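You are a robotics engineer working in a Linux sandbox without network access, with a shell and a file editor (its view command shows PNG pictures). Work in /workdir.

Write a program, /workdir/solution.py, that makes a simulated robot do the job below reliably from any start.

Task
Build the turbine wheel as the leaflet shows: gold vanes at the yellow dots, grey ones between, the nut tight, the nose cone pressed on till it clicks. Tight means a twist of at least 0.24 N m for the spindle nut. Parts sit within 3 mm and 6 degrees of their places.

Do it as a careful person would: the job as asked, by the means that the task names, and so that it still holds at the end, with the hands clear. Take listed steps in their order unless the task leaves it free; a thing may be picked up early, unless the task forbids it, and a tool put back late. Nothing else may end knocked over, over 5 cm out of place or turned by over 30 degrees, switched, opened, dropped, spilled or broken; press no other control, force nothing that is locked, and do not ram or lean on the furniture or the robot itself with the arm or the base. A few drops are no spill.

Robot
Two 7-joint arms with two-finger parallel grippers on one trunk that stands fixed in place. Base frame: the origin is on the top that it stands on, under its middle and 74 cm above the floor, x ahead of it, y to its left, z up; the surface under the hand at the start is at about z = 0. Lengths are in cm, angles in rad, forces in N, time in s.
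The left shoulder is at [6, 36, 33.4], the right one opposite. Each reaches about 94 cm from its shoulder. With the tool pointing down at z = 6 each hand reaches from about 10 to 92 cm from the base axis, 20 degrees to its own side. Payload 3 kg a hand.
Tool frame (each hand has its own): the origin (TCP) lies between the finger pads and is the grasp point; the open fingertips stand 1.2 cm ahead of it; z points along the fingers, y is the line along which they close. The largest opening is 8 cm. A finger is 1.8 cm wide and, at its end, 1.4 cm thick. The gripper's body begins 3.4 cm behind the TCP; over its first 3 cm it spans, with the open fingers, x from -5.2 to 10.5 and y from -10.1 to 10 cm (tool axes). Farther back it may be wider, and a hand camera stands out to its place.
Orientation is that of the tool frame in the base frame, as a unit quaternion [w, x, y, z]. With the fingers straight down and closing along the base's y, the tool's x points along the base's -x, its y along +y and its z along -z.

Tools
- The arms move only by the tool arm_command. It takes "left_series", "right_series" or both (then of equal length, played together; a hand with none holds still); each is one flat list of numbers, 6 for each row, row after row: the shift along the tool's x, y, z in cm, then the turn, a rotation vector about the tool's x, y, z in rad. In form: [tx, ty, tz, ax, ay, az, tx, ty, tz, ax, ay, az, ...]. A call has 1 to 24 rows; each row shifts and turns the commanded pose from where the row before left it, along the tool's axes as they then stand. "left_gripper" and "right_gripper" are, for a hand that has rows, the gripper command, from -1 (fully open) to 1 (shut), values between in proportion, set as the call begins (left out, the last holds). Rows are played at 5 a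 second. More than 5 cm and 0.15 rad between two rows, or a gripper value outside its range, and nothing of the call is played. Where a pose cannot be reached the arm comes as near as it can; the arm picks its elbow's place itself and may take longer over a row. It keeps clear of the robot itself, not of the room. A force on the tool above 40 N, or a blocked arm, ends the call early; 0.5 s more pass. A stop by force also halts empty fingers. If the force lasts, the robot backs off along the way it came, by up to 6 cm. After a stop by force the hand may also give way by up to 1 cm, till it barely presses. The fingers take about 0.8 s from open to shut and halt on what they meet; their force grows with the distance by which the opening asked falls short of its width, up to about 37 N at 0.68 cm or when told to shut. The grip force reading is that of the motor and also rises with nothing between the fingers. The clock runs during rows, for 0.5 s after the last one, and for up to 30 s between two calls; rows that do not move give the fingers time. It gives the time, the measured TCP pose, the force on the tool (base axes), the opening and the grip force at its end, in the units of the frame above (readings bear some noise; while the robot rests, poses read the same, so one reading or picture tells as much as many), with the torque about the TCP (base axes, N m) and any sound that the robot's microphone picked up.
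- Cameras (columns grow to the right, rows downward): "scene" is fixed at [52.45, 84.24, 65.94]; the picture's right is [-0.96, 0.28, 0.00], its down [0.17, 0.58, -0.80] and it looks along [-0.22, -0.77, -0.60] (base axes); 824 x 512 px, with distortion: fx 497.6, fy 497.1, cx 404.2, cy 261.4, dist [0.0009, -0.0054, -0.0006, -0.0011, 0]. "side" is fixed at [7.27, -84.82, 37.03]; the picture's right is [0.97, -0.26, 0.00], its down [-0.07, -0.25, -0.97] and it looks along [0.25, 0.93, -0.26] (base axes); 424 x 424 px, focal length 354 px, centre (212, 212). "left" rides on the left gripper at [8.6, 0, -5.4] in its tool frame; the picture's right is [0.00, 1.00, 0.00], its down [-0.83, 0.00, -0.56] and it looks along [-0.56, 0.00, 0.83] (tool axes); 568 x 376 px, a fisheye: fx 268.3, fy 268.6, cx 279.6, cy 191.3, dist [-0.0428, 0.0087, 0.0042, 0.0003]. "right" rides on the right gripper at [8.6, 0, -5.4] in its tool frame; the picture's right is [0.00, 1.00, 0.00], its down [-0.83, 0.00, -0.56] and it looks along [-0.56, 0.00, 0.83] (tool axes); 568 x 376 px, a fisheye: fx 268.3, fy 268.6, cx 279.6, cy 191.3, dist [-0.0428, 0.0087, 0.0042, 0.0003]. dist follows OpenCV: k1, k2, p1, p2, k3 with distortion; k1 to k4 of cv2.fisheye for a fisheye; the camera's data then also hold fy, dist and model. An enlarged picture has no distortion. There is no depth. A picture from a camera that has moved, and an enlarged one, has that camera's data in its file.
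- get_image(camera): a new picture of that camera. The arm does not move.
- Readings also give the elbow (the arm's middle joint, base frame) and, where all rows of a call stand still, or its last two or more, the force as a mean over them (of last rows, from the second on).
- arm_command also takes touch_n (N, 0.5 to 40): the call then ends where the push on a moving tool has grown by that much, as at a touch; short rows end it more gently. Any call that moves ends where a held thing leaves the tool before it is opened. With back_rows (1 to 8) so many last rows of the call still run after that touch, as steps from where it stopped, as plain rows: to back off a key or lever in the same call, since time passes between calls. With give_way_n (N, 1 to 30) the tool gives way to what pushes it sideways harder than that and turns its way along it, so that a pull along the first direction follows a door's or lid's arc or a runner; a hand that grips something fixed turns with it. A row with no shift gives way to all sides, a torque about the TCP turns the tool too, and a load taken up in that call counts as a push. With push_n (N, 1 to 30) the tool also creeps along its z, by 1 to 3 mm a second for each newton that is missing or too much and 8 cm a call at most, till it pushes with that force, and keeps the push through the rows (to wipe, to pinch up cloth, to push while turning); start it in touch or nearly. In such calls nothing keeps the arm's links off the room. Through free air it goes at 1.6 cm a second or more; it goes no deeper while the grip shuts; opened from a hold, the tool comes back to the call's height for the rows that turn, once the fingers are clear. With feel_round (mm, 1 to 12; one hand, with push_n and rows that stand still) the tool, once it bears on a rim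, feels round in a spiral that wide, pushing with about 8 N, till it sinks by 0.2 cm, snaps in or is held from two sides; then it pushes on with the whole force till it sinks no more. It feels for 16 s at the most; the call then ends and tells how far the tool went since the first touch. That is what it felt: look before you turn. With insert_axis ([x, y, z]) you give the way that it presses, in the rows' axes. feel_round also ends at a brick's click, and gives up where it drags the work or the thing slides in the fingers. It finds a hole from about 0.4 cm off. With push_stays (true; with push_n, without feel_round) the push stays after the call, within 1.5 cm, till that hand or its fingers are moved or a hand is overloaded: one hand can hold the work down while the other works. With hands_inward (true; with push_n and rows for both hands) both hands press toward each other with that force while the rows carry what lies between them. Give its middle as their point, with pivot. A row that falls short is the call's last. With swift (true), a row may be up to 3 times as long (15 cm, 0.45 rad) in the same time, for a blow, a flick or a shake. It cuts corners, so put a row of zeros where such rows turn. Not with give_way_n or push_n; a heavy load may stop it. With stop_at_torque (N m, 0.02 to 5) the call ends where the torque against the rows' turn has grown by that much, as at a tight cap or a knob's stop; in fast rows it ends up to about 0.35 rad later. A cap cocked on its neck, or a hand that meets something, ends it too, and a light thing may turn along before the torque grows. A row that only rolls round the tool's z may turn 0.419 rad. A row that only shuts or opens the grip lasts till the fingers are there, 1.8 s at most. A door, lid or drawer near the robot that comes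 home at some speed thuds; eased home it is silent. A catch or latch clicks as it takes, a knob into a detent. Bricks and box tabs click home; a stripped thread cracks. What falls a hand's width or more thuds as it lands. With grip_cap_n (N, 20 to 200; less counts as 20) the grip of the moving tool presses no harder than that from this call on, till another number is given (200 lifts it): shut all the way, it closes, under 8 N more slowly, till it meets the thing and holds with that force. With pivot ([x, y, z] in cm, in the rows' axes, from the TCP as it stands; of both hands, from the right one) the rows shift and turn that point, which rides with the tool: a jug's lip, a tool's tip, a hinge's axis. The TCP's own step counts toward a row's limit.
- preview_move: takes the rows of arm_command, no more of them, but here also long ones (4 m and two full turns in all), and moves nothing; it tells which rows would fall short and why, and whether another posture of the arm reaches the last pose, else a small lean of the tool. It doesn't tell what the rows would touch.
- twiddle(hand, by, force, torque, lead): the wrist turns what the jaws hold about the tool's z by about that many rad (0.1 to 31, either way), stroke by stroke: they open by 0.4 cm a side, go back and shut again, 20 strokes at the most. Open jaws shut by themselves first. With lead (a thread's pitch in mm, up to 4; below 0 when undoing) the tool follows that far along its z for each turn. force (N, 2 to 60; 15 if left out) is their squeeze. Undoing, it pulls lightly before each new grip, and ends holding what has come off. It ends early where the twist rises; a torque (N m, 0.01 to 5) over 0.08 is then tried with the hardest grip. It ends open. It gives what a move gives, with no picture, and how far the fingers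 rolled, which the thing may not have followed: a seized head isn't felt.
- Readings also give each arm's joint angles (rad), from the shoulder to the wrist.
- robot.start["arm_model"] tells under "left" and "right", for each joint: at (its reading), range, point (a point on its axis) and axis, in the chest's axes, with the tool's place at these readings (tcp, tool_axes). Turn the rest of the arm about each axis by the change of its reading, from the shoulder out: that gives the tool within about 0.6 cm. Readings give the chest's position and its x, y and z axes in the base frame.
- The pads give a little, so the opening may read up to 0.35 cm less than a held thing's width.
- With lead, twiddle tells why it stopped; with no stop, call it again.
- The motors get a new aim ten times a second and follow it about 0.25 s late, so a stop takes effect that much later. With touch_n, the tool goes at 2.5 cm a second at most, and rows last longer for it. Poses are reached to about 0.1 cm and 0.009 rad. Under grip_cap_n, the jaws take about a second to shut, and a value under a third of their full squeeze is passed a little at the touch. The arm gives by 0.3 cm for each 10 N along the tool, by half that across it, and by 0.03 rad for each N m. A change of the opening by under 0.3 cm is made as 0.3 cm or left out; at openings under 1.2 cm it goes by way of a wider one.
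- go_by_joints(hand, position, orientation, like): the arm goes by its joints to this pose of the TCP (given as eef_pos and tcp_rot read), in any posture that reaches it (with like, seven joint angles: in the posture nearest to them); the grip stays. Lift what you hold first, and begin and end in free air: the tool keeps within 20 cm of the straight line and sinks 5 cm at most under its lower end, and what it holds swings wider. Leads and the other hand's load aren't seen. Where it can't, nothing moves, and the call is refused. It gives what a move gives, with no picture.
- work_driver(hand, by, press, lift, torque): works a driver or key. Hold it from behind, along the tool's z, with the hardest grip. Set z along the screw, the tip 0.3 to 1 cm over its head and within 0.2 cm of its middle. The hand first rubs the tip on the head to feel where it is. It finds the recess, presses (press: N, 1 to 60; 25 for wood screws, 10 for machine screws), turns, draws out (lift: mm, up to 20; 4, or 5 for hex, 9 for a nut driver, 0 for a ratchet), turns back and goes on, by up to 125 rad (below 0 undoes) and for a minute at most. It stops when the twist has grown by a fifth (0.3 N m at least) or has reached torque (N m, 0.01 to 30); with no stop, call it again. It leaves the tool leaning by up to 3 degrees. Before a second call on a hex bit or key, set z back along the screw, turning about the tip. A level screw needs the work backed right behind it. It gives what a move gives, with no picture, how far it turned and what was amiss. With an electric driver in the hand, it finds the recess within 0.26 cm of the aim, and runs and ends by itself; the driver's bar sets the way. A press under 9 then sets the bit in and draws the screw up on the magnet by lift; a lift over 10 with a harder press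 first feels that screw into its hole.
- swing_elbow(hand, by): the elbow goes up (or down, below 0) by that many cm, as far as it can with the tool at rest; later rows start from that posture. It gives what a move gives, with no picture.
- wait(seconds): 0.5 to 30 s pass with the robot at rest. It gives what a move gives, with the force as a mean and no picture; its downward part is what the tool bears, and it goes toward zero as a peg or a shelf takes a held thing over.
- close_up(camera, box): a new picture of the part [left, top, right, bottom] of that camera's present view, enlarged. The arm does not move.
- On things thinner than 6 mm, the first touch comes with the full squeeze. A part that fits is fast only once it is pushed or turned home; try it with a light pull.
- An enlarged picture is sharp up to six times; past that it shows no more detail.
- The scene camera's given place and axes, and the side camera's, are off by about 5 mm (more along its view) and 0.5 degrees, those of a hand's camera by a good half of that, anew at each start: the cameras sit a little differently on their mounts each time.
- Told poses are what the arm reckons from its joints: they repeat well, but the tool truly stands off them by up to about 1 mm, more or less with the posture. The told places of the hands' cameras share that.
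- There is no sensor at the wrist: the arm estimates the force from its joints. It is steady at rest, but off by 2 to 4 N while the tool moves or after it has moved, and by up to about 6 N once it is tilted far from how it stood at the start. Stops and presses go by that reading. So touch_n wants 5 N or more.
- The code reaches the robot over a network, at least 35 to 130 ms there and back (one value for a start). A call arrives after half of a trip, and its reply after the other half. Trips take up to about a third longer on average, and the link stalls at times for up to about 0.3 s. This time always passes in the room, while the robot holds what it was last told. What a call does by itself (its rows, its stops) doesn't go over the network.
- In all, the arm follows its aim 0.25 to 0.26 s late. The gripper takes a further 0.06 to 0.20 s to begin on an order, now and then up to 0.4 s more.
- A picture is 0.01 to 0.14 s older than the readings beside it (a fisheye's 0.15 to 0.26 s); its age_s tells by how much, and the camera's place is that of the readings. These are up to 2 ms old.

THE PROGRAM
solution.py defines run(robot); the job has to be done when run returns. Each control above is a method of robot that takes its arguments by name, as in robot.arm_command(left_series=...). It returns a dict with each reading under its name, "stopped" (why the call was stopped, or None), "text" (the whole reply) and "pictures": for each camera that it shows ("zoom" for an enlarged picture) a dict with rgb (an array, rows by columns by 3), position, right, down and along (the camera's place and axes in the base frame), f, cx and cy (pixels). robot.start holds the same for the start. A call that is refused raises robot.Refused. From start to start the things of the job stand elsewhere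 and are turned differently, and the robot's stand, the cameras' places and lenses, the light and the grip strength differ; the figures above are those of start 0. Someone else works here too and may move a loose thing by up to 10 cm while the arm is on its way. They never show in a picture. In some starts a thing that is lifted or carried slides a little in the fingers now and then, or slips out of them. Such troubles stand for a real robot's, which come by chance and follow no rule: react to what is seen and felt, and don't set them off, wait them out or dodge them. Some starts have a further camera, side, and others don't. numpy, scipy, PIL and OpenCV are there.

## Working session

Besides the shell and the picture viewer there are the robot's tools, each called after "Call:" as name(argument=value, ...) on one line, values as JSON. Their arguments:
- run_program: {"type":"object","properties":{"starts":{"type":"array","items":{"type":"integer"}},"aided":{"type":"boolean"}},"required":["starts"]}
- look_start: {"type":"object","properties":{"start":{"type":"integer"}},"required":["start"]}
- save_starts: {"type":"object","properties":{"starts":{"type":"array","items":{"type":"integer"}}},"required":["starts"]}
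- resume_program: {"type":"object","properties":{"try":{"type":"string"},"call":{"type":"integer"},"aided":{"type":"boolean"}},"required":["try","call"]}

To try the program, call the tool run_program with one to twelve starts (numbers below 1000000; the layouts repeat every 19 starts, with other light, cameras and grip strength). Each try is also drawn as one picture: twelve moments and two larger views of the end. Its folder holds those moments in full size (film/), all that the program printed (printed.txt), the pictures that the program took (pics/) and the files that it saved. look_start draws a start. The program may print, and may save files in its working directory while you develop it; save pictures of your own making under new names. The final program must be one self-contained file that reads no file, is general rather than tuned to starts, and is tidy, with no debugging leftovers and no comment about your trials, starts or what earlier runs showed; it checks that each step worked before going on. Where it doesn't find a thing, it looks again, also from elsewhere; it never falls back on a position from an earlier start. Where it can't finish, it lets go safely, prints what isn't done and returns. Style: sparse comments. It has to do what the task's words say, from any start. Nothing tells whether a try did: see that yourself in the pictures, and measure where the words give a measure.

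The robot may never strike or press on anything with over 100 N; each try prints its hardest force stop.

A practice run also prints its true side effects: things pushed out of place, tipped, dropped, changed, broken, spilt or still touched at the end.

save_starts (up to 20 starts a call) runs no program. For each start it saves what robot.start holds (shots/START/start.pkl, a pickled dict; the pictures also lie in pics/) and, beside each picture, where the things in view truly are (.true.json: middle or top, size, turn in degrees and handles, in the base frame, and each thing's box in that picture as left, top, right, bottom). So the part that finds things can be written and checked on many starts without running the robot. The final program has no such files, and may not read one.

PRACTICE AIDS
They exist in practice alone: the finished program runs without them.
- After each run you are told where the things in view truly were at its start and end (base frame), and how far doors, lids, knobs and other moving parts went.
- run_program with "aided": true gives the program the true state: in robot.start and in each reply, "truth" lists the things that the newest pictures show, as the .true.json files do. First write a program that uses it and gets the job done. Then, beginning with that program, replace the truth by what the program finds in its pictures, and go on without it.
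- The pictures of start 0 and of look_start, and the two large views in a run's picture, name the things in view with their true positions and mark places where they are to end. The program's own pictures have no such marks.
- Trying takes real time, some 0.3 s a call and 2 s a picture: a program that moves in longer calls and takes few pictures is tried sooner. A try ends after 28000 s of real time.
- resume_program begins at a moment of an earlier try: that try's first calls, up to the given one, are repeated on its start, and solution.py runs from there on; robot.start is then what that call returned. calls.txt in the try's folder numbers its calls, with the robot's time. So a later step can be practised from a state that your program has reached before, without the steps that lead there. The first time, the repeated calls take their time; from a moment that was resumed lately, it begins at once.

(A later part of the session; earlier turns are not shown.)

```bash
cd /workdir; cat src/h_job.py
```

```text
Pick = namedtuple('Pick', 'reach thing place grip path')
Put = namedtuple('Put', 'reach seat place path')
Builder = namedtuple('Builder', 'effort hand grip')
TAKE_GAP, LEAVE_GAP, TOUCH, SURE = 1.3, 0.75, 8, 0.62
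# How far a held part may have slid: the jaws leave it only one plane to move in.
HELD = np.array([0.15, 0.1, 0.1, 0.02, 0.04, 0.05])
SLID = np.array([0.3, 0.1, 0.6, 0.02, 0.04, 0.05])
SAGGED = np.array([0.3, 0.1, 0.6, 0.02, 0.12, 0.05])
PLACED = np.array([0.1, 0.1, 0.06, 0.003, 0.003, 0.01])
MOUNTED = np.array([0.1, 0.1, 0.06, 0.01, 0.01, 0.06])
SEATED = np.array([0.15, 0.1, 0.5, 0.05, 0.05, 0.05])
SLIDES = nudges((0, 0.3, 0.1), (2, 0.8, 0.1))
SAGS = nudges((0, 0.3, 0.1), (2, 0.6, 0.1), (4, 0.15, 0.05))
STRAYS = raised(nudges((0, 4.5, 0.18), (1, 4.5, 0.18)), 0.2)
HANGS = raised(nudges((0, 0.6, 0.3), (1, 0.6, 0.3), (2, 2.8, 0.2), (3, 0.3, 0.15), (4, 0.3, 0.15)), 2.8)


def cost_of(pick):
    return pick.reach.cost + 0.5 * lean_of(pick.path[-1])


class Job(Bench):
    def __init__(self, robot):
        super().__init__(robot)
        self.robot = robot
        self.hosts, self.taken, self.to_check, self.target = {}, {}, [], None

    def seat_place(self, kind, seat):
        return self.hosts[kind.host].place @ kind.seats[seat]

    def seated(self, kind, seat):
        return Thing(kind, self.seat_place(kind, seat) @ (DROOP if kind.shape is VANE else np.eye(4)))

    def free_seats(self, kind):
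        return [seat for seat in range(len(kind.seats)) if (kind, seat) not in self.taken]

    def unfinished(self):
        return [kind for kind in ORDER if self.free_seats(kind)]

    def finished_wheel(self):
        things = [self.hosts[STAND]] + [self.seated(kind, seat) for kind in ORDER for seat in range(len(kind.seats))]
        return np.vstack([self.room.leaflet] + [level(apply(t.place, t.kind.shape.skin), 0) for t in things])

    def off_axis(self, point):
        return norm((point - self.hosts[STAND].middle)[..., :2])

    def holder(self):
        return next((hand for hand in self.hands if hand.load), None)

    def ways_down(self, hand, kind, place, hold, scenery):
        """The best straight way between a hover and a hold on a part that stands at this place."""
        tool, thing = place @ hold.tool, Thing(kind, place)
        boxes = hand_boxes(hold.width + TAKE_GAP, Thing(kind, inv(hold.tool)))
        for out in [(0, 0, 8), (0, 0, 13)] if thing.aloft else [(0, 0, 8), -9 * tool[:3, 2], (0, 0, 13)]:
            shifts = np.linspace(out, np.zeros(3), 9)
            path = [pose(shift) @ tool for shift in shifts]
            reach = hand.reach(path, boxes[:-1], scenery, boxes)
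            if reach and comes_free(thing, shifts, scenery):
                return reach, path
        return None, None

    def picks(self, thing, grips, hands, scenery=None):
        scenery = self.room.scenery(without=thing) if scenery is None else scenery
        for hold, hand, spin in product(grips, hands, thing.kind.spins if thing.upright else [np.eye(4)]):
            place = thing.place @ spin
            reach, path = self.ways_down(hand, thing.kind, place, hold, scenery)
            if reach:
                yield Pick(reach, thing, place, hold, path)

    def way_in(self, kind, place, held):
        """The tool's straight way from its hover to where it lets a part go at this place."""
        tool = place @ inv(held)
        z, above = tool[2, 3], tool[2, 3] - place[2, 3]
        if kind.shape is VANE:
            start, end = z + 4.2 + 5 * lean_of(tool), z + 0.03
        else:
            start, end = SPINDLE_TIP + 2.6 + above, max(LET_GO.get(kind, 0) + above, LOWEST_ON_SPINDLE)
        return [at_height(tool, height) for height in np.linspace(start, end, 7)]

    def puts(self, hand, kind, hold):
        load, scenery = Thing(kind, inv(hold.tool)), self.room.scenery()
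        boxes = hand_boxes(hold.width + LEAVE_GAP, load)
        for seat, spin in product(self.free_seats(kind), kind.spins):
            place = self.seat_place(kind, seat) @ spin
            path = self.way_in(kind, place, load.place)
            reach = hand.reach(path, boxes[:-1], scenery, boxes)
            if reach:
                yield Put(reach, seat, place, path)

    def builders(self, kind):
        """The hands and grips with which a part of this kind can be brought to a free seat, the best first."""
        efforts = [Builder(min((put.reach.cost for put in self.puts(hand, kind, hold)), default=np.inf)
                           + 3 * lean_of(hold.tool), hand, hold) for hand, hold in product(self.hands, kind.grips)]
        return sorted((b for b in efforts if b.effort < np.inf), key=lambda b: b.effort)

    def best_shift(self, things):
        """The best pick that serves to move one of these parts, or to turn it toward the right way up."""
        picks = []
        for rank, thing in product((0, 1), things):
            best = min(map(cost_of, picks), default=np.inf)
            for grips in thing.spare_grips()[rank:rank + 1] if best > (1.5, 2.5)[rank] else ():
                picks += self.picks(thing, grips, self.hands)
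        return min(picks, key=cost_of, default=None)

    def plan(self, kind):
        """The next pick. It builds a part in, unless it is much safer to move the part first."""
        things, builders = [t for t in self.room.loose if t.kind is kind], self.builders(kind)
        if not builders:
            raise Setback(f'the seat of the {kind.name} is out of reach')
        options = [(b.effort - builders[0].effort + pick.reach.cost, pick) for b, t in product(builders, things)
                   if t.upright for pick in self.picks(t, [b.grip], [b.hand])]
        ways = {t: len({pick.reach.hand for _, pick in options if pick.thing is t}) for t in things}
        cost, pick = min(options, key=lambda o: o[0] + 0.3 * ways[o[1].thing], default=(np.inf, None))
        shift = self.best_shift([t for t in things if not ways[t]] or things) if cost > 3 else None
        if shift and cost_of(shift) + 2 < cost:
            return shift
        if not pick:
            self.to_check += [t.middle for t in things]
            raise Setback(f'the {kind.name} is out of reach')
        return pick

    def lost(self, kind, near, what):
        """The setback of a part that has to be looked for anew, and may have fallen over."""
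        self.upset.add(kind)
        self.to_check.append(near)
        return Setback(f'the {kind.name} {what}')

    def check_load(self, hand):
        if hand.load and hand.opening < hand.grip.width - 0.7:
            kind, hand.load = hand.load.kind, None
            if self.off_axis(hand.tool[:3, 3]) > 18:
                self.target = None
            raise self.lost(kind, hand.tool[:2, 3], 'slipped out of the fingers')

    def take(self, pick):
        hand, thing, kind = pick.reach.hand, pick.thing, pick.thing.kind
        hand.jaws(pick.grip.width + TAKE_GAP)
        hand.go(pick.reach)
        view = hand.look(thing.middle, kind.radius + 2)
        place = recognise(view, Thing(kind, pick.place), self.room.built, kind in self.upset)
        others = [t for t in self.room.built + self.room.loose if t is not thing]
        if place is None or view.share(kind.colour, Thing(kind, place), others) < 0.25:
            self.room.loose.remove(thing)
            raise self.lost(kind, thing.middle, 'is not where it was')
        thing.place = place
        path = np.array([place @ inv(pick.place) @ T for T in pick.path])
        gap = self.room.hand_gap(path, hand_boxes(hand.opening), self.room.scenery(without=thing))
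        if gap < FINE - 0.15 or norm(offset(pick.place, place)[3:]) > 0.4:
            raise Setback(f'the {kind.name} needs another grip')
        hand.steer(path[0])
        reply = hand.steer(path[4], step=2)
        if not reply['stopped']:
            reply = hand.steer(path[-1], step=0.4, touch_n=TOUCH)
        if not reply['stopped']:
            hand.jaws(0)
            if abs(hand.opening - pick.grip.width + 0.1) < 0.25:
                held = inv(hand.tool) @ place
                held[1, 3] = inv(pick.grip.tool)[1, 3]
                hand.load, hand.grip = Thing(kind, held), pick.grip
                self.room.loose.remove(thing)
            else:
                hand.jaws(pick.grip.width + TAKE_GAP)
        hand.slide(path[0], step=1.5)
        if not hand.load:
            raise self.lost(kind, thing.middle, 'was missed by the fingers')
        self.check_load(hand)

    def spare_spots(self, kind, scenery):
        """Places on bare mat, the roomy ones that both arms reach with ease first."""
        bare = cv2.distanceTransform(np.uint8(self.mat > 0), cv2.DIST_L2, 3)
        spots = self.cells[::4, ::4][bare[::4, ::4] > kind.radius + 2]
        free = cdist(spots, scenery[:, :3]).min(1) - kind.radius
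        reach = cdist(spots[:, :2], [hand.arm.shoulder[:2] for hand in self.hands])
        lacks = [32 - reach.min(1), 0.3 * (reach.max(1) - 65), 24 - norm(spots), 7 - free, 22 - self.off_axis(spots)]
        awkward = np.maximum(lacks, 0).sum(0)
        usable = (free > 2.5) & (self.off_axis(spots) > 12 + kind.radius)
        return spots[usable][np.argsort(awkward[usable])]

    def way_aside(self, hand):
        """Where the held part can be stood so that it is easy to take up again, and the way there."""
        kind, scenery = hand.load.kind, self.room.scenery()
        hold, later = Grip(inv(hand.load.place), hand.grip.width), np.vstack([scenery, self.finished_wheel()])
        rest = kind.grounded(hand.grip.lay)
        rest = raised(rest, max(0.05, lowest_tcp(lean_of(rest @ hold.tool)) - (rest @ hold.tool)[2, 3]))
        grips = {b.hand: [b.grip] for b in self.builders(kind)[::-1]}

        def next_cost(thing, taker):
            holds = grips.get(taker, []) if thing.upright else thing.spare_grips()[0]
            return min((pick.reach.cost for pick in self.picks(thing, holds, [taker], later)), default=8)

        best = (np.inf, None, None, None)
        for i, spot in enumerate(self.spare_spots(kind, scenery)[:100]):
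            for yaw in ROUND:
                place = flat(*spot, yaw) @ rest
                reach, path = self.ways_down(hand, kind, place, hold, scenery)
                if reach and reach.cost < best[0]:
                    thing = Thing(kind, flat(*spot, yaw_of(place)) if tilt_of(place) < 0.5 else place)
                    costs = [next_cost(thing, taker) for taker in self.hands]
                    best = min(best, (reach.cost + min(costs) + 0.2 * max(costs), thing, reach, path), key=lambda o: o[0])
            if best[0] < 2.5 + 0.1 * i:
                break
        if best[0] == np.inf:
            raise Setback(f'there is no room to put the {kind.name} down')
        return best[1:]

    def set_aside(self, hand):
        thing, reach, path = self.way_aside(hand)
        self.target = None
        hand.go(reach)
        self.check_load(hand)
        hand.slide(path[4], step=2)
        hand.slide(path[-1], step=0.3, touch_n=TOUCH)
        self.check_load(hand)
        if norm(hand.tool[:3, 3] - path[-1][:3, 3]) > 1:
            hand.slide(path[0], step=1.5)
            self.mat[norm(self.cells - thing.place[:3, 3]) < 3] = -1
            raise Setback(f'something is in the way of the {thing.kind.name}')
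        hand.load = None
        hand.jaws(hand.grip.width + TAKE_GAP)
        self.room.loose.append(thing)
        self.to_check.append(thing.middle)
        hand.slide(path[0], step=1.5)

    def see_load(self, hand, view):
        """Measures how the part sits in the fingers now."""
        load = hand.load
        guess = view.tool @ load.place
        firm = view.fit(load.kind.shape, guess, HELD, reaches=(10, 6, 4, 3))
        slid = view.locate(load.kind.shape, guess, *((SAGS, SAGGED) if load.kind.shape is VANE else (SLIDES, SLID)))
        fit = slid if slid.score > firm.score + 0.06 else firm
        if fit.score < 0.5:
            raise Setback(f'the {load.kind.name} is not to be made out in the fingers')
        load.place = inv(view.tool) @ fit.place

    def see_host(self, kind, view):
        host = self.hosts[kind.host]
        screens = [t for t in self.room.built if t is not host]
        if view.hand.load:
            screens.append(Thing(kind, view.tool @ view.hand.load.place))
        fit = view.fit(host.kind.shape, host.place, PLACED if host.kind is STAND else MOUNTED, screens)
        return fit.place if fit.score > 0.25 else host.place

    def look_over(self, hand, kind):
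        """One picture of both the fingers and the wheel."""
        eye, host = (hand.tool @ hand.mount)[:3, 3], self.hosts[kind.host].place
        P = np.vstack([apply(hand.tool @ hand.load.place, kind.shape.skin) if hand.load else hand.tool[:3, 3],
                       apply(host, level(polygon(5.5, 12), 1))]) - eye
        P /= norm(P)[:, None]
        middle = (P.min(0) + P.max(0)) / 2
        return hand.look(eye + middle, norm(middle) * np.tan(np.arccos((P @ middle).min() / norm(middle)) + 0.04))

    def line_up(self, hand, put):
        """Corrects the hover till the part is seen right over its seat. Gives the way in."""
        kind = hand.load.kind
        spin = inv(self.hosts[kind.host].place) @ put.place
        for _ in range(4):
            view = self.look_over(hand, kind)
            self.check_load(hand)
            self.see_load(hand, view)
            path = np.array(self.way_in(kind, self.see_host(kind, view) @ spin, hand.load.place))
            if self.room.hand_gap(path, hand_boxes(hand.opening + LEAVE_GAP), self.room.scenery()) < 0:
                break
            error = offset(view.tool, path[0])
            hand.steer(path[0], step=1)
            if norm(error[:3]) < 0.3 and norm(error[3:]) < 0.05:
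                return path
        raise Setback(f'the {kind.name} does not line up')

    def choose_put(self, hand):
        """Seats that the other hand cannot reach go first. The nut needs room for the wrist to roll both ways."""
        kind = hand.load.kind
        puts = list(self.puts(hand, kind, hand.grip))
        if not puts:
            raise Setback(f'no seat is in reach with this hold on the {kind.name}')
        rival = {put.seat for put in self.puts(hand.other, kind, hand.grip)} if len(kind.seats) > 1 else ()
        return min(puts, key=lambda p: p.reach.cost + (p.seat in rival) + (kind is NUT) * abs(p.reach.posture[6] + 0.8))

    def fit_in(self, hand):
        kind, put = hand.load.kind, self.choose_put(hand)
        self.target = kind, put.seat
        hand.go(put.reach)
        self.check_load(hand)
        path, hand.heard = self.line_up(hand, put), ''
        for _ in range(2):
            reply = hand.steer(path[-1], step=0.25, touch_n=TOUCH)
            self.check_load(hand)
            if not reply['stopped'] or hand.tool[2, 3] - path[-1, 2, 3] < 0.45:
                break
        else:
            hand.slide(path[0], step=1)
            raise Setback(f'the {kind.name} caught on the way in')
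        centred = path[-1] @ hand.load.place @ kind.grips[0].tool
        hand.load = None
        hand.jaws(hand.grip.width + LEAVE_GAP)
        if kind.shape is VANE:
            self.leave_vane(hand, put.place)
        tight = kind is not NUT or self.screw_nut(hand, centred)
        hand.slide(at_height(hand.aim, path[0, 2, 3]), step=1.5)
        clicked = kind is not CONE or self.press_cone(hand, centred)
        hand.jaws(8)
        self.inspect(self.look_over(hand, kind), tight and clicked)

    def leave_vane(self, hand, place):
        """Draws the open fingers off the vane's tip where there is room: on their way up they might drag it along."""
        out = pose(1.3 * place[:3, 0]) @ hand.aim
        way = np.array([raised(out, dz) for dz in np.linspace(0, 6, 4)])
        if self.room.hand_gap(way, hand_boxes(hand.opening), self.room.scenery()) > FINE and hand.can_slide(out):
            hand.slide(out, step=0.5)

    def screw_nut(self, hand, centred):
        """Runs the nut down, lightly at first. True once it is felt to be tight."""
        hand.slide(at_height(centred, LET_GO[NUT] + 1.35), step=0.3, touch_n=TOUCH)
        for squeeze in (15, 15, 40, 40, 40, 40):
            reply = hand.call('twiddle', hand=hand.name, by=31, force=squeeze, torque=TIGHT + 0.04, lead=PITCH_MM)
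            hand.aim, reached = hand.tool, 'rose to the torque' in (reply['stopped'] or '')
            if squeeze > 15 and (self.nut_twist(hand, at_height(centred, NUT.seats[0][2, 3] + 1.45)) >= TIGHT or reached):
                return True
        return False

    def nut_twist(self, hand, centred):
        """The twist that the nut bears in slow strokes with the full grip."""
        loose, twists = hand.grip.width + LEAVE_GAP, []
        hand.jaws(loose)
        hand.slide(centred, step=0.3)
        for _ in range(3):
            hand.slide(centred @ flat(0, 0, 0, -0.15))
            hand.jaws(0)
            on_nut = hand.opening > hand.grip.width - 0.7
            hand.slide(centred @ flat(0, 0, 0, 0.15), turn=0.04)
            twist = hand.twist
            hand.jaws(loose)
            twists.append((twist - hand.twist) * on_nut)
        return np.median(twists)

    def press_cone(self, hand, centred):
        """Presses on the cone's tip with the shut fingers, harder step by step, till it clicks."""
        tip = at_height(centred, CONE.seats[0][2, 3] + CONE.high[2] + 1.4)
        hand.slide(raised(tip, 2.5))
        hand.jaws(0)
        for push in (28, 32, 35):
            if 'snap' in hand.heard:
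                break
            hand.slide(tip, step=0.2, touch_n=TOUCH)
            start, unloaded = hand.aim, hand.force[2]
            for depth in np.arange(0.15, 2.3, 0.15):
                reply = hand.slide(raised(start, -depth), step=0.1)
                if reply['stopped'] or 'snap' in hand.heard or hand.force[2] - unloaded > push:
                    break
            hand.slide(raised(tip, 2.5), step=1)
        return 'snap' in hand.heard

    def seat_view(self, kind, seat, side):
        """A close, slanting view of a seat and of the table below it."""
        thing = self.seated(kind, seat)
        yaws = yaw_of(thing.place) + side * np.linspace(0.3, 0.9 if kind.shape is VANE else 2.5, 6)
        return self.view_of(thing.middle - [0, 0, 2 * (kind.shape is VANE)], 25, 11, (-0.3, 0, 0.4), yaws)

    def evidence(self, view, kind, fit):
        """From 0 to 1, by edges and colour. Bare metal mirrors the mat, so half its own colour is enough."""
        return 0.8 * fit.score + 0.4 * min(view.share(kind.colour, Thing(kind, fit.place), self.room.built), 0.5)

    def seen_home(self, view, kind, seat):
        wanted = self.see_host(kind, view) @ inv(self.hosts[kind.host].place) @ self.seated(kind, seat).place
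        fit = view.locate(kind.shape, wanted, nudges((2, 0.2, 0.1)), SEATED, self.room.built)
        error = offset(wanted, fit.place)
        return self.evidence(view, kind, fit) > SURE and norm(error[:3]) < 0.27 and norm(error[3:5]) < 0.09

    def seen_astray(self, views, kind, seat):
        """The part, if these views agree that it hangs above its seat or lies below it."""
        home, screens, best = self.seated(kind, seat).place, self.room.built, (SURE, [])
        guesses = [(home, HANGS)]
        if kind.shape is VANE:
            below = apply(home, (1.5, 0, 0))[:2]
            lies = [flat(*below, 0, yaw) @ rest for yaw in np.arange(24) * PI / 12 for rest in kind.rests]
            guesses += [(lie, inv(lie) @ STRAYS @ lie) for lie in lies]
        for view, (guess, moves) in product(views, guesses):
            place = view.locate(kind.shape, guess, moves, ASKEW, screens).place
            fits = [v.fit(kind.shape, place, SEATED, screens) for v in views]
            shown = max(v.clear(apply(place, kind.shape.skin), screens).mean() for v in views)
            merit = min(self.evidence(v, kind, fit) for v, fit in zip(views, fits)) - 0.4 * max(0.7 - shown, 0)
            best = max(best, (merit, [Thing(kind, fits[-1].place)]), key=lambda o: o[0])
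        return best[1]

    def inspect(self, view, fast):
        """Looks for the part that was on its way to the target seat. fast: it needs no more turning or pressing."""
        (kind, seat), self.target, views = self.target, None, []
        for side in (0, 1, -1):
            view = self.seat_view(kind, seat, side) if side else view
            if view and (fast or kind is NUT) and self.seen_home(view, kind, seat):
                self.hosts[kind] = self.seated(kind, seat)
                self.room.built.append(self.hosts[kind])
                if not fast:
                    raise GiveUp('the nut does not come tight')
                self.taken[kind, seat] = self.hosts[kind]
                return
            views += [view] if view and side else []
        self.room.loose += self.seen_astray(views, kind, seat)
        raise self.lost(kind, self.seated(kind, seat).middle, 'is not in its seat')

    def make_room(self):
        """Takes up a part that is astray on the wheel, or that the wheel would put out of reach. False if there is none."""
        wheel = self.finished_wheel()
        near = [t for t in self.room.loose if t.kind not in (SLEEVE, DISC) and self.off_axis(t.middle) < 24 and not t.aloft]
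        cramped = [t for t in near if not (t.upright and any(self.picks(t, t.kind.grips, self.hands, wheel)))]
        for thing in [t for t in self.room.loose if t.aloft] + cramped:
            shift = self.best_shift([thing])
            if shift:
                self.take(shift)
                return True
        return False

    def fetch(self, kind):
        if not any(t.kind is kind for t in self.room.loose):
            self.upset.add(kind)
            self.search([kind], self.spots())
        if not any(t.kind is kind for t in self.room.loose):
            self.target = kind, self.random.choice(self.free_seats(kind))
            raise Setback(f'a {kind.name} is nowhere to be seen')
        self.take(self.plan(kind))

    def next_step(self, fumbles):
        """Disposes of the held part, or looks into what is in doubt, or takes the next part up."""
        hand = self.holder()
        if hand:
            self.check_load(hand)
            buildable = any(hand.grip is hold for hold in hand.load.kind.grips)
            (self.fit_in if buildable and fumbles < 2 else self.set_aside)(hand)
        elif self.target:
            self.inspect(None, self.target[0] not in (NUT, CONE))
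        elif self.to_check:
            self.look_again(self.to_check.pop())
        elif not self.make_room():
            self.fetch(self.unfinished()[0])

    def build(self):
        self.survey()
        self.hosts[STAND] = self.room.built[0]
        self.hosts[DISC] = self.seated(DISC, 0)
        setbacks, fumbles = Counter(), 0
        for _ in range(300):
            if not self.unfinished():
                return
            try:
                self.next_step(fumbles)
                fumbles = 0
            except (Setback, self.robot.Refused) as setback:
                setbacks[len(self.taken)] += 1
                if setbacks[len(self.taken)] > 15:
                    raise GiveUp(setback)
                print(f'Trying again: {setback}.')
                fumbles += 1
                for hand in self.hands:
                    hand.note_failure()
        raise GiveUp('no headway')

    def let_go(self, hand):
        """Stands what a hand still holds on the mat, or else on whatever is right below it."""
        for _ in range(3):
            with suppress(Setback, self.robot.Refused):
                if hand.load:
                    self.set_aside(hand)
        if hand.load:
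            start, hand.load = hand.aim, None
            hand.slide(at_height(start, 1.5), touch_n=TOUCH)
            hand.jaws(hand.grip.width + LEAVE_GAP)
            hand.slide(start)

    def withdraw(self):
        for hand in self.hands:
            self.let_go(hand)
        for hand, park in product(self.hands, PARKS):
            with suppress(Setback, self.robot.Refused):
                if hand.park is None:
                    hand.go_park(park)


def run(robot):
    job = Job(robot)
    try:
        job.build()
        print('The turbine wheel is built.')
    except (GiveUp, Setback, robot.Refused) as reason:
        print(f'Not finished: {reason}. Not done:', ', '.join(kind.name for kind in job.unfinished()))
    job.withdraw()
```

```bash
cd /workdir; cat src/e_vision.py; cat src/b_parts.py
```

```text
MOUNT = pose((8.6, 0, -5.4))
MOUNT[:3, :3] = Rotation.from_matrix([[0, -0.8268, -0.5625], [1, 0, 0], [0, -0.5625, 0.8268]]).as_matrix()
FISHEYE_F, FISHEYE_CENTRE = 266.0, np.array([279.6, 191.3])
SIGHT = np.array([-np.sin(0.38), 0, np.cos(0.38)])
COLOURS = ('mat', 'red', 'gold', 'blue', 'grey')
Fit = namedtuple('Fit', 'place score weight')

# A spread says how far a part may be from where it is expected: shifts and turns in its own frame.
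FREE = np.array([1, 1, 1, 0.1, 0.1, 0.1])
ASKEW = np.array([1, 1, 1, 0.3, 0.3, 0.3])


def lying(place):
    """The spread of a part that can only slide and turn on the table."""
    vertical = np.abs(place[2, :3]) > 0.7
    return np.r_[np.where(vertical, 0.04, 1), np.where(vertical, 0.5, 0.004 if place[2, 2] > 0.9 else 0.03)]


def offset(A, B):
    D = inv(A) @ B
    return np.r_[D[:3, 3], turn_of(D)]


def nudges(*axes):
    """All poses on a grid; each axis is (its index in an offset, span, step)."""
    values = [[0.0]] * 6
    for index, span, step in axes:
        values[index] = np.linspace(-span, span, 1 + 2 * int(round(span / step)))
    rows = np.array(list(product(*values)))
    T = np.tile(np.eye(4), (len(rows), 1, 1))
    T[:, :3, 3], T[:, :3, :3] = rows[:, :3], Rotation.from_rotvec(rows[:, 3:]).as_matrix()
    return T


NEARBY = nudges((0, 1.05, 0.15), (1, 1.05, 0.15), (5, 0.15, 0.05))
TILTS = nudges((0, 0.6, 0.2), (1, 0.6, 0.2), (2, 0.6, 0.6), (3, 0.3, 0.15), (4, 0.3, 0.15))


class View:
    """An enlarged picture of a hand's camera."""

    def __init__(self, picture, hand):
        self.rgb, self.f = picture['rgb'], picture['f']
        self.centre = np.array([picture['cx'], picture['cy']])
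        axes = Rotation.from_matrix(np.c_[picture['right'], picture['down'], picture['along']]).as_matrix()
        self.tool = pose(hand.tool[:3, 3])
        self.tool[:3, :3] = axes @ MOUNT[:3, :3].T
        self.hand, self.opening = hand, hand.opening
        self.size = np.array(self.rgb.shape[1::-1])
        self.soft = cv2.GaussianBlur(16 * np.sqrt(self.rgb.astype(np.float32) + 8), (0, 0), 1.0)
        logs = np.log(cv2.GaussianBlur(self.rgb.astype(np.float32), (0, 0), 1.2) + 6)
        tint = logs[..., [0, 2]] - logs[..., 1:2]
        if hand.mat_tint is None:
            hand.mat_tint = np.median(tint[(tint[..., 0] < -0.08) & (tint[..., 1] < -0.05)], 0)
        red, blue = np.moveaxis(tint - hand.mat_tint, -1, 0)
        tests = [(abs(red) < 0.12) & (abs(blue) < 0.16), (red > 0.7) & (blue > -0.4), blue < -0.3,
                 (blue > 0.4) & (red < 0.2), (red > 0) & (blue > -0.16)]
        self.colour = np.select(tests, range(len(COLOURS)), len(COLOURS)).astype(np.uint8)
        self.fingers = Shape(1)
        for x0, y0, z0, x1, y1, z1 in finger_boxes(self.opening):
            self.fingers.prism(rectangle(x0, x1, y0, y1), z0, z1, edges=False)

    @property
    def camera(self):
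        return self.tool @ self.hand.mount

    def project(self, P):
        Q = apply(inv(self.camera), P)
        return self.centre + self.f * Q[..., :2] / np.maximum(Q[..., 2:], 0.1)

    def shows(self, pixels, margin=0):
        return ((pixels >= margin) & (pixels <= self.size - 1 - margin)).all(-1)

    def lookup(self, pixels):
        u, v = np.moveaxis(np.clip(pixels.round(), 0, self.size - 1).astype(int), -1, 0)
        return v, u

    def has(self, colour, P):
        pixels = self.project(P)
        return self.shows(pixels) & (self.colour[self.lookup(pixels)] == COLOURS.index(colour))

    def clear(self, P, screens=()):
        """Which points are in the picture, with neither the fingers nor these things in front of them."""
        keep = self.shows(self.project(P), 6)
        for shape, place in [(self.fingers, self.tool)] + [(t.kind.shape, t.place) for t in screens]:
            keep &= ~shape.hides(apply(inv(place), P), apply(inv(place), self.camera[:3, 3]), 0.02)
        return keep

    def exposed(self, shape, place, screens):
        P, tangents = shape.visible(apply(inv(place), self.camera[:3, 3]))
        keep = self.clear(apply(place, P), screens)
        return P[keep], tangents[keep]

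    def edges_near(self, P, tangents, reach):
        """For each point of a model's edge, the picture's edge across from it, its normal and its strength."""
        pixels = self.project(P)
        t = self.project(P + 0.01 * tangents) - pixels
        t /= norm(t)[:, None] + 1e-9
        n, steps = t[:, ::-1] * [-1, 1], np.arange(-reach - 2, reach + 3)
        grid = pixels[:, None, None] + steps[:, None, None] * n[:, None, None] + np.linspace(-3, 3, 5)[:, None] * t[:, None, None]
        grid = grid.astype(np.float32).reshape(len(P), -1, 2)
        profile = cv2.remap(self.soft, grid, None, cv2.INTER_LINEAR, borderMode=cv2.BORDER_REPLICATE)
        profile = profile.reshape(len(P), len(steps), 5, 3).mean(2)
        slope = norm(profile[:, 2:] - profile[:, :-2]) / 2
        before, peak, after = slope[:, :-2], slope[:, 1:-1], slope[:, 2:]
        merit = np.where((peak >= after) & (peak > before), np.sqrt(peak), 0) * np.exp(-(steps[2:-2] / reach) ** 2)
        best = np.arange(len(P)), merit.argmax(1)
        a, b, c = before[best], peak[best], after[best]
        across = steps[2:-2][best[1]] + np.clip(0.5 * (a - c) / np.minimum(a - 2 * b + c, -1e-6), -1, 1)
        return pixels + across[:, None] * n, n, np.clip((b - 1.5) / 4, 0, 1) * (merit[best] > 0)

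    def edge_maps(self, reach):
        """For eight directions, how near each pixel is to an edge that runs that way."""
        gx, gy = (cv2.Sobel(self.soft, -1, dx, 1 - dx, scale=1 / 8) for dx in (1, 0))
        xx, yy, xy = (gx * gx).sum(2), (gy * gy).sum(2), (gx * gy).sum(2)
        strength, angle = np.clip((np.sqrt(xx + yy) - 2) / 4, 0, 1), np.arctan2(2 * xy, xx - yy) + np.float32(PI)
        kernel = cv2.getStructuringElement(cv2.MORPH_ELLIPSE, (2 * reach - 1,) * 2)
        maps = [strength * np.maximum(np.cos(angle - k * np.float32(PI / 4)), 0) ** 2 for k in range(8)]
        return np.array([cv2.GaussianBlur(cv2.dilate(m, kernel), (0, 0), reach / 2) for m in maps])

    def fit(self, shape, guess, spread, screens=(), start=None, reaches=(6, 4, 3)):
        """Moves a shape till its edges lie on the picture's. The score is the share of edges found."""
        T = guess if start is None else start
        for reach in reaches:
            P, tangents = self.exposed(shape, T, screens)
            if len(P) < 20:
                return Fit(T, 0.0, np.zeros((6, 6)))
            target, n, strength = self.edges_near(apply(T, P), tangents @ T[:3, :3].T, reach)
            for _ in range(6):
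                M = inv(self.camera) @ T
                Q = apply(M, P)
                miss = ((self.centre + self.f * Q[:, :2] / Q[:, 2:] - target) * n).sum(1)
                pull = np.c_[n, -(n * Q[:, :2]).sum(1) / Q[:, 2]] * self.f / Q[:, 2:] @ M[:3, :3]
                J = np.c_[pull, np.cross(P, pull)]
                w = 0.25 * strength / (1 + (miss / max(0.8, reach / 4)) ** 2)
                weight = J.T @ (J * w[:, None])
                step = -np.linalg.solve(weight + np.diag(spread ** -2), J.T @ (w * miss) + offset(guess, T) / spread ** 2)
                T = T @ pose(step[:3], step[3:])
        tolerance = max(1.0, 0.03 * self.f / Q[:, 2].mean())
        return Fit(T, np.mean(strength * np.exp(-0.5 * (miss / tolerance) ** 2)), weight)

    def locate(self, shape, guess, moves, spread, screens=()):
        """Tries a shape at all these moves from the guess, and fits the likeliest."""
        P, tangents = self.exposed(shape, guess, screens)
        if len(P) < 20:
            return Fit(guess, 0.0, np.zeros((6, 6)))
        some = np.random.default_rng(0).permutation(len(P))[:160]
        places = guess @ moves
        pixels, ahead = (self.project(p[some] @ places[:, :3, :3].transpose(0, 2, 1) + places[:, None, :3, 3])
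                         for p in (P, P + 0.01 * tangents))
        way = np.round(np.arctan2(*np.moveaxis(ahead - pixels, -1, 0)[::-1]) * 8 / PI).astype(int) % 8
        reach = max(2, round(0.08 * self.f / norm(guess[:3, 3] - self.camera[:3, 3])))
        merit = (self.edge_maps(reach)[(way, *self.lookup(pixels))] * self.shows(pixels)).mean(1)
        fits = []
        for _ in range(3):
            k = merit.argmax()
            fits.append(self.fit(shape, guess, spread, screens, places[k], (2 * reach + 2, reach + 2, 4, 3)))
            merit[norm(pixels - pixels[k]).mean(1) < 2.5 * reach] = -1
        return max(fits, key=lambda fit: fit.score)

    def share(self, colour, thing, screens=()):
        """The share of a thing's outline that shows this colour."""
        eye = apply(inv(thing.place), self.camera[:3, 3])
        P = thing.kind.body
        P = apply(thing.place, P[thing.kind.shape.hides(P + (P - eye) * 0.5, eye, -0.06)])
        P = P[self.clear(P, screens)]
        return self.has(colour, P).mean() if len(P) > 5 else 0.0

    def plan(self, z, scale=6, half=30):
        """The colours on a level plane, seen from above, and the grid of their places."""
        eye, ahead = self.camera[:3, 3], self.camera[:3, :3] @ np.r_[self.size / 2 - self.centre, self.f]
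        middle = np.round(eye + ahead * (z - eye[2]) / ahead[2])
        steps = np.arange(-half * scale, half * scale + 1) / scale
        grid = np.stack([*np.meshgrid(middle[0] + steps, middle[1] + steps), np.full((len(steps),) * 2, z)], -1)
        pixels = self.project(grid)
        return np.where(self.shows(pixels), self.colour[self.lookup(pixels)], 255), grid


@cache
def outlines(kind, fallen, scale=6):
    """For each way that a part can lie: weights that average over its outline from above, and over a band round it."""
    half, found = int((kind.radius + 1.5) * scale), []
    grid = np.stack(np.meshgrid(*[np.arange(-half, half + 1) / scale] * 2), -1).reshape(-1, 2)
    for yaw in np.arange(36) * PI / 18 if fallen or kind.shape is VANE else [0.0]:
        back = inv(flat(0, 0, 0, yaw) @ kind.rests[fallen])
        inside = kind.shape.hides(apply(back, level(grid, -1)), apply(back, (0, 0, 1e4))).reshape(2 * half + 1, -1)
        apart = cv2.distanceTransform(np.uint8(~binary_fill_holes(inside)), cv2.DIST_L2, 3) / scale
        band = (apart > 0.6) & (apart < 1.2)
        found.append((yaw, inside / inside.sum(), band / band.sum()))
    return found


def detect(view, kinds, upset=()):
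    """The parts of these kinds on the mat in a view from above. The upset kinds may have toppled."""
    colours, grid = view.plan(1.1)
    mat, found = np.float32(colours == 0), []
    for kind, fallen in [(kind, i) for kind in kinds for i in range(len(kind.rests) if kind in upset else 1)]:
        own, ways = np.float32(colours == COLOURS.index(kind.colour)), outlines(kind, fallen)
        merits = [cv2.filter2D(own, -1, inside) + 0.7 * cv2.filter2D(mat, -1, band) - 0.7 for _, inside, band in ways]
        merit, way = np.max(merits, 0), np.argmax(merits, 0)
        for _ in range(len(kind.seats) + 4):
            at = np.unravel_index(merit.argmax(), merit.shape)
            if merit[at] < 0.66:
                break
            turns = np.arange(4) * PI / 2 if fallen else kind.turns
            guesses = [flat(*grid[at][:2], 0, ways[way[at]][0] + turn) @ kind.rests[fallen] for turn in turns]
            fit = max((view.fit(kind.shape, g, lying(g), reaches=(7, 5, 3, 2)) for g in guesses), key=lambda f: f.score)
            thing = Thing(kind, fit.place)
            doubtful = thing.on_end and fit.score + view.share(kind.colour, thing) < 1.62
            if fit.score > 0.42 and fit.score + merit[at] > 1.25 and not doubtful:
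                found.append((fit.score + merit[at] + 0.1 * kind.radius, thing))
            merit[norm(grid - grid[at]) < 0.9 * kind.radius] = 0
    kept = []
    for _, thing in sorted(found, key=lambda f: -f[0]):
        kept += [] if any(overlap(thing, other) for other in kept) else [thing]
    return kept


def blade_match(view, place):
    """How well the outline of a vane's blade lies on edges of the picture."""
    eye, x = apply(inv(place), view.camera[:3, 3]), np.array([1.0, 0, 0])
    sections = np.linspace(*BLADE, 16)
    across = signed_angle(([0, 0, 1.1] - eye) * (1 - x), (sections - eye) * (1 - x), x)
    P = apply(place, np.vstack([sections[np.arange(16), k] for k in (across.argmin(1), across.argmax(1))]))
    scale = view.f / norm(eye)
    target, n, strength = view.edges_near(P, np.tile(place[:3, 0], (len(P), 1)), int(0.25 * scale))
    miss = ((view.project(P) - target) * n).sum(1) / scale
    return np.mean(strength * np.exp(-0.5 * (miss / 0.06) ** 2))


def recognise(view, thing, screens, upset):
    """The place of a loose part, seen from close by, or None. One that fits badly may have fallen over or lie askew."""
    kind = thing.kind

    def near(place):
        middle = pose(apply(place, kind.middle))
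        return view.locate(kind.shape, place, inv(place) @ middle @ NEARBY @ inv(middle) @ place, lying(place), screens)

    fit = near(thing.place)
    if fit.score < 0.7:
        rivals = [fit] + [near(flat(*thing.middle[:2], 0, yaw_of(thing.place) + turn) @ rest)
                          for rest in kind.rests for turn in np.arange(12) * PI / 6]
        best = max(rivals, key=lambda f: f.score)
        askew = view.locate(kind.shape, best.place, TILTS, ASKEW, screens)
        fit = max((fit, 0.3), (best, 0.15), (askew, 0), key=lambda o: o[0].score + o[1])[0]
    if fit.score < 0.4:
        return None
    flipped = fit.place @ UPSIDE_DOWN
    if upset and kind.shape is VANE and blade_match(view, flipped) > blade_match(view, fit.place) + 0.15:
        return flipped
    return fit.place


def overlap(a, b):
    reach = max(min(-a.kind.low[0], a.kind.high[1]), min(-b.kind.low[0], b.kind.high[1]))
    return norm(a.middle - b.middle) < reach + 0.4


def stand_shape():
    s = Shape(0.25)
    s.tube(0, 6.49, 0, 1.04)
    s.tube(0, 1.875, 1.04, 3.97)
    s.prism(polygon(1.09, 6), 3.97, 9.28)
    s.tube(0, 0.595, 9.5, 12.45, rims=())
    s.tube(0, 0.4, 12.6, 13.55, rims=())
    for screw in polygon(5.21, 3, PI):
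        s.circle(0.168, 1.52, screw)
    return s


def ring_shape(bore, r, height):
    s = Shape(0.16)
    s.tube(bore, r, 0, height)
    s.circle(bore + 0.1, height)
    s.circle(bore + 0.1, 0)
    return s


def disc_shape():
    s = Shape(0.25)
    s.tube(0, 5.59, 0, 0.3)
    s.tube(1.0, 1.69, 0.3, 4.12, rims=(1,))
    s.loop(polygon(1.13, 6, PI / 6), 4.12)
    s.loop(polygon(3.31, 12, PI / 12), 2.53)
    s.loop(polygon(4.10, 12, PI / 12), 2.53)
    s.tubes.append((3.25, 3.96, 0.3, 2.53))
    s.skin = np.vstack([s.skin, level(polygon(3.3, 24), 2.53)])
    for dot in polygon(3.61, 6):
        s.circle(0.325, 2.53, dot)
    for k in range(12):
        turn = flat(0, 0, 0, (2 * k + 1) * PI / 12)[:2, :2].T
        foot = np.array([[4.095, -0.385], [5.107, -0.99], [5.2, 0], [5.107, 0.99], [4.095, 0.385]]) @ turn
        s.prism(foot, 0.3, 2.39, edges=False)
        s.loop(np.array([[4.192, -0.33], [5.026, -0.826], [5.11, 0], [5.026, 0.826], [4.192, 0.33]]) @ turn, 2.53)
        for i in (1, 3):
            s.line([*foot[i], 0.3], [*foot[i], 2.39])
    return s


def vane_shape():
    s = Shape(0.2)
    s.prism(np.array([[-2.73, -0.636], [-1.515, -0.31], [-1.515, 0.31], [-2.73, 0.636]]), 0.03, 2.17)
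    s.prism(rectangle(-1.515, -1.25, -1.145, 1.145), 0.03, 2.17)
    s.prism(np.array([[-1.25, -0.45], [2.44, -0.65], [2.44, 0.65], [-1.25, 0.45]]), 0.2, 2.0, edges=False)
    s.prism(rectangle(2.44, 2.75, -1.3, 1.3), 0.03, 2.17)
    return s


def cover_shape():
    s = Shape(0.25)
    s.tube(1.78, 5.4, 0, 0.3, rims=(1,))
    s.tube(1.78, 2.4, 0.3, 1.9)
    s.circle(1.78, 1.9)
    return s


def cone_shape():
    s = Shape(0.14)
    s.tube(0, 1.8, 0, 1.2, rims=(0,))
    s.tube(0, 1.8, 1.2, 2.35, rims=(), top=1.49)
    s.tube(0, 1.49, 2.35, 3.45, rims=(), top=0.88)
    s.tube(0, 0.88, 3.45, 4.15, rims=(1,), top=0.28)
    return s


Grip = namedtuple('Grip', 'tool width lay', defaults=[np.eye(4)])
LEANS = (0, 0.3, -0.3, 0.55, -0.5, 0.75, 0.9)


def lowest_tcp(pitch):
    """The height that keeps the fingertips just off the table."""
    return 1.2 * np.cos(pitch) + 0.95 * abs(np.sin(pitch)) + 0.17


def grip(x, y, z, width, yaw=0.0, pitch=0.0):
    """The tool's pose in a part's frame."""
    return Grip(pose((x, y, max(z, lowest_tcp(pitch)))) @ downward(yaw, pitch), width)


class Kind:
    """A kind of part. Its frame has z up along the spindle and the origin on its underside.

    seats are its places in the frame of its host, spins the turns that leave it looking the same,
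    grips the holds to build with, spare_grips lists of holds that only serve to move it (the surest
    list first), and topples the turns by which it may come to rest in other ways.
    """

    def __init__(self, name, colour, shape, host=None, seats=(), grips=(), spare_grips=(), spins=12, turns=(0,), topples=()):
        self.name, self.colour, self.shape, self.host, self.seats = name, colour, shape, host, seats
        self.grips, self.spare_grips, self.turns = grips, spare_grips, turns
        self.spins = [flat(0, 0, 0, 2 * PI * k / spins) for k in range(spins)]
        self.low, self.high = shape.skin.min(0), shape.skin.max(0)
        self.middle = np.array([0, 0, self.high[2] / 2])
        self.radius = norm(shape.skin - self.middle).max()
        self.body = np.random.default_rng(0).uniform(self.low, self.high, (600, 3))
        self.rests = [np.eye(4)] + [self.grounded(topple) for topple in topples]

    def grounded(self, T):
        """The part turned as in T, with its middle over the origin and its lowest point on the table."""
        return pose((*-apply(T, self.middle)[:2], -apply(T, self.shape.skin)[:, 2].min())) @ T


def round_kind(name, colour, shape, host, seat, height, width, **more):
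    spare = [grip(0, 0, height, width, pitch=pitch) for pitch in LEANS]
    return Kind(name, colour, shape, host, [seat], [grip(0, 0, height, width)], [spare], **more)


def vane_kind(colour, first):
    seats = [flat(0, 0, 0, k * PI / 6) @ pose((6.85, 0, 0.3)) for k in range(first, 12, 2)]
    grips = [grip(2.85, 0, 2.0, 2.6, pitch=pitch) for pitch in (0, -0.2, 0.2, 0.35)]
    square = [(2.6, 0, 2.6, 0), (-1.4, 0, 2.3, 0), (0, 0, 5.5, PI / 2)]
    skew = [(x, y * side, width, yaw * side) for side in (1, -1) for x, y, width, yaw in
            [(2.8, 0, 2.6, 0.25), (2.8, 0, 2.5, 0.45), (-1.5, 0, 2.3, 0.3), (0, 0.33, 5.8, PI / 2 + 0.34)]]
    spare = [[grip(x, y, 1.4, width, yaw + turn, pitch) for (x, y, width, yaw), turn, pitch in product(holds, (0, PI), LEANS)]
             for holds in (square, skew + [(-2.9, 0, 1.3, 0)])]
    spare[1] += [grip(3.1, 0, 2.5, 2.6, pitch=pitch) for pitch in (0, -0.2, 0.2)]
    return Kind(colour + ' vane', colour, VANE, DISC, seats, grips, spare, spins=1, turns=(0, PI),
                topples=[pose(turn=(0, -0.04, 0)) @ pose(turn=(PI / 2, 0, 0)), ON_EDGE, inv(ON_EDGE)])


ON_EDGE = pose(turn=(0, PI / 2, 0))
VANE = vane_shape()
STAND = Kind('stand', 'blue', stand_shape(), turns=np.arange(12) * PI / 18)
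SLEEVE = round_kind('sleeve', 'gold', ring_shape(1.145, 1.885, 1.6), STAND, flat(0, 0, 4.0), 1.6, 3.8, topples=[ON_EDGE])
DISC = round_kind('disc', 'grey', disc_shape(), STAND, flat(0, 0, 5.6, PI / 6), 4.2, 3.4,
                  spins=6, turns=np.arange(8) * PI / 24)
GOLD, GREY = vane_kind('gold', 0), vane_kind('grey', 1)
COVER = round_kind('cover plate', 'grey', cover_shape(), DISC, flat(0, 0, 2.53), 1.8, 4.8)
WASHER = round_kind('washer', 'grey', ring_shape(0.64, 2.2, 0.9), STAND, flat(0, 0, 10.0), 1.35, 4.4, topples=[ON_EDGE])
NUT = round_kind('nut', 'grey', ring_shape(0.63, 1.78, 1.42), STAND, flat(0, 0, 10.9), 1.35, 3.6, topples=[ON_EDGE])
CONE = round_kind('nose cone', 'red', cone_shape(), STAND, flat(0, 0, 12.4), 1.35, 3.6,
                  topples=[pose(turn=(0, PI / 2 + 0.2, 0))])
ORDER = (SLEEVE, DISC, GOLD, GREY, COVER, WASHER, NUT, CONE)

SPINDLE_TIP, PITCH_MM, TIGHT = 13.6, 1.75, 0.24
# The palm keeps the TCP above LOWEST_ON_SPINDLE. The thread and the cone's catch hold their parts up at LET_GO.
LOWEST_ON_SPINDLE, LET_GO = 10.5, {WASHER: 10.15, NUT: 12.0, CONE: 12.65}
# A vane hangs outward in its slot till the cover is clamped on it.
DROOP = pose((-1.25, 0, 0)) @ pose(turn=(0, 0.09, 0)) @ pose((1.25, 0, 0))
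# Only the camber of its blade tells a vane from one that is upside down.
UPSIDE_DOWN = pose((0, 0, 2.2), (PI, 0, 0))
BLADE = np.array([[[x, y, 1.1 + z] for y, z in section] for x, section in (
    (-0.9, [(-0.5, 0.83), (-0.39, 0.96), (0.02, 0.82), (0.41, 0.41), (0.5, -0.04), (0.39, -0.64), (0.09, -1.06)]),
    (2.1, [(-0.79, 0.67), (-0.6, 0.79), (0.01, 0.68), (0.43, 0.26), (0.54, -0.2), (0.57, -0.6), (0.48, -0.93)]))])


class Thing:
    def __init__(self, kind, place):
        self.kind, self.place = kind, place

    @property
    def middle(self):
        return apply(self.place, self.kind.middle)

    @property
    def upright(self):
        return tilt_of(self.place) < 0.5

    @property
    def on_end(self):
        return self.kind.shape is VANE and abs(self.place[2, 0]) > 0.7

    @property
    def aloft(self):
        return self.middle[2] > 4

    def spare_grips(self):
        """For a fallen part: the holds by which a tilt of the hand turns it toward upright, then those that only move it."""
        if self.upright:
            return self.kind.spare_grips
        kind, up, tumbles, shifts = self.kind, self.place[2, :3], [], []
        lengthwise, upper_plate = kind.shape is VANE and not self.on_end, (3.0 if up[0] > 0 else -2.0) * self.on_end
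        axle = self.place[:3, :3] @ ((1, 0, 0) if lengthwise or up[2] < -0.8 else np.cross(up, (0, 0, 1)))
        x, y, z = apply(self.place, (upper_plate, 0, min(kind.middle[2], 1.1)))
        frame = inv(self.place) @ flat(x, y, 0, np.arctan2(axle[1], axle[0]))
        holds = [(0, PI / 2)] + ([(2.8, 0), (-1.4, 0), (-2.5, 0)] if lengthwise else [(0, 0)] if self.on_end else [])
        for (ahead, yaw), turn, pitch in product(holds, (0, PI), LEANS):
            tool = frame @ grip(ahead, 0, z, 0, yaw + turn, pitch).tool
            skin = apply(inv(tool), kind.shape.skin)
            width = np.ptp(skin[np.hypot(skin[:, 0], skin[:, 2]) < 1.7, 1])
            shifts.append(Grip(tool, width, turned(self.place)))
            for after in (-0.45, 0.9):
                lay = downward(0, after) @ inv(tool)
                if not ahead and abs(after - pitch) > 1.15 and lay[2, 2] > up[2] + 0.5:
                    tumbles.append(Grip(tool, width, turned(lay)))
        return [tumbles, shifts]
```

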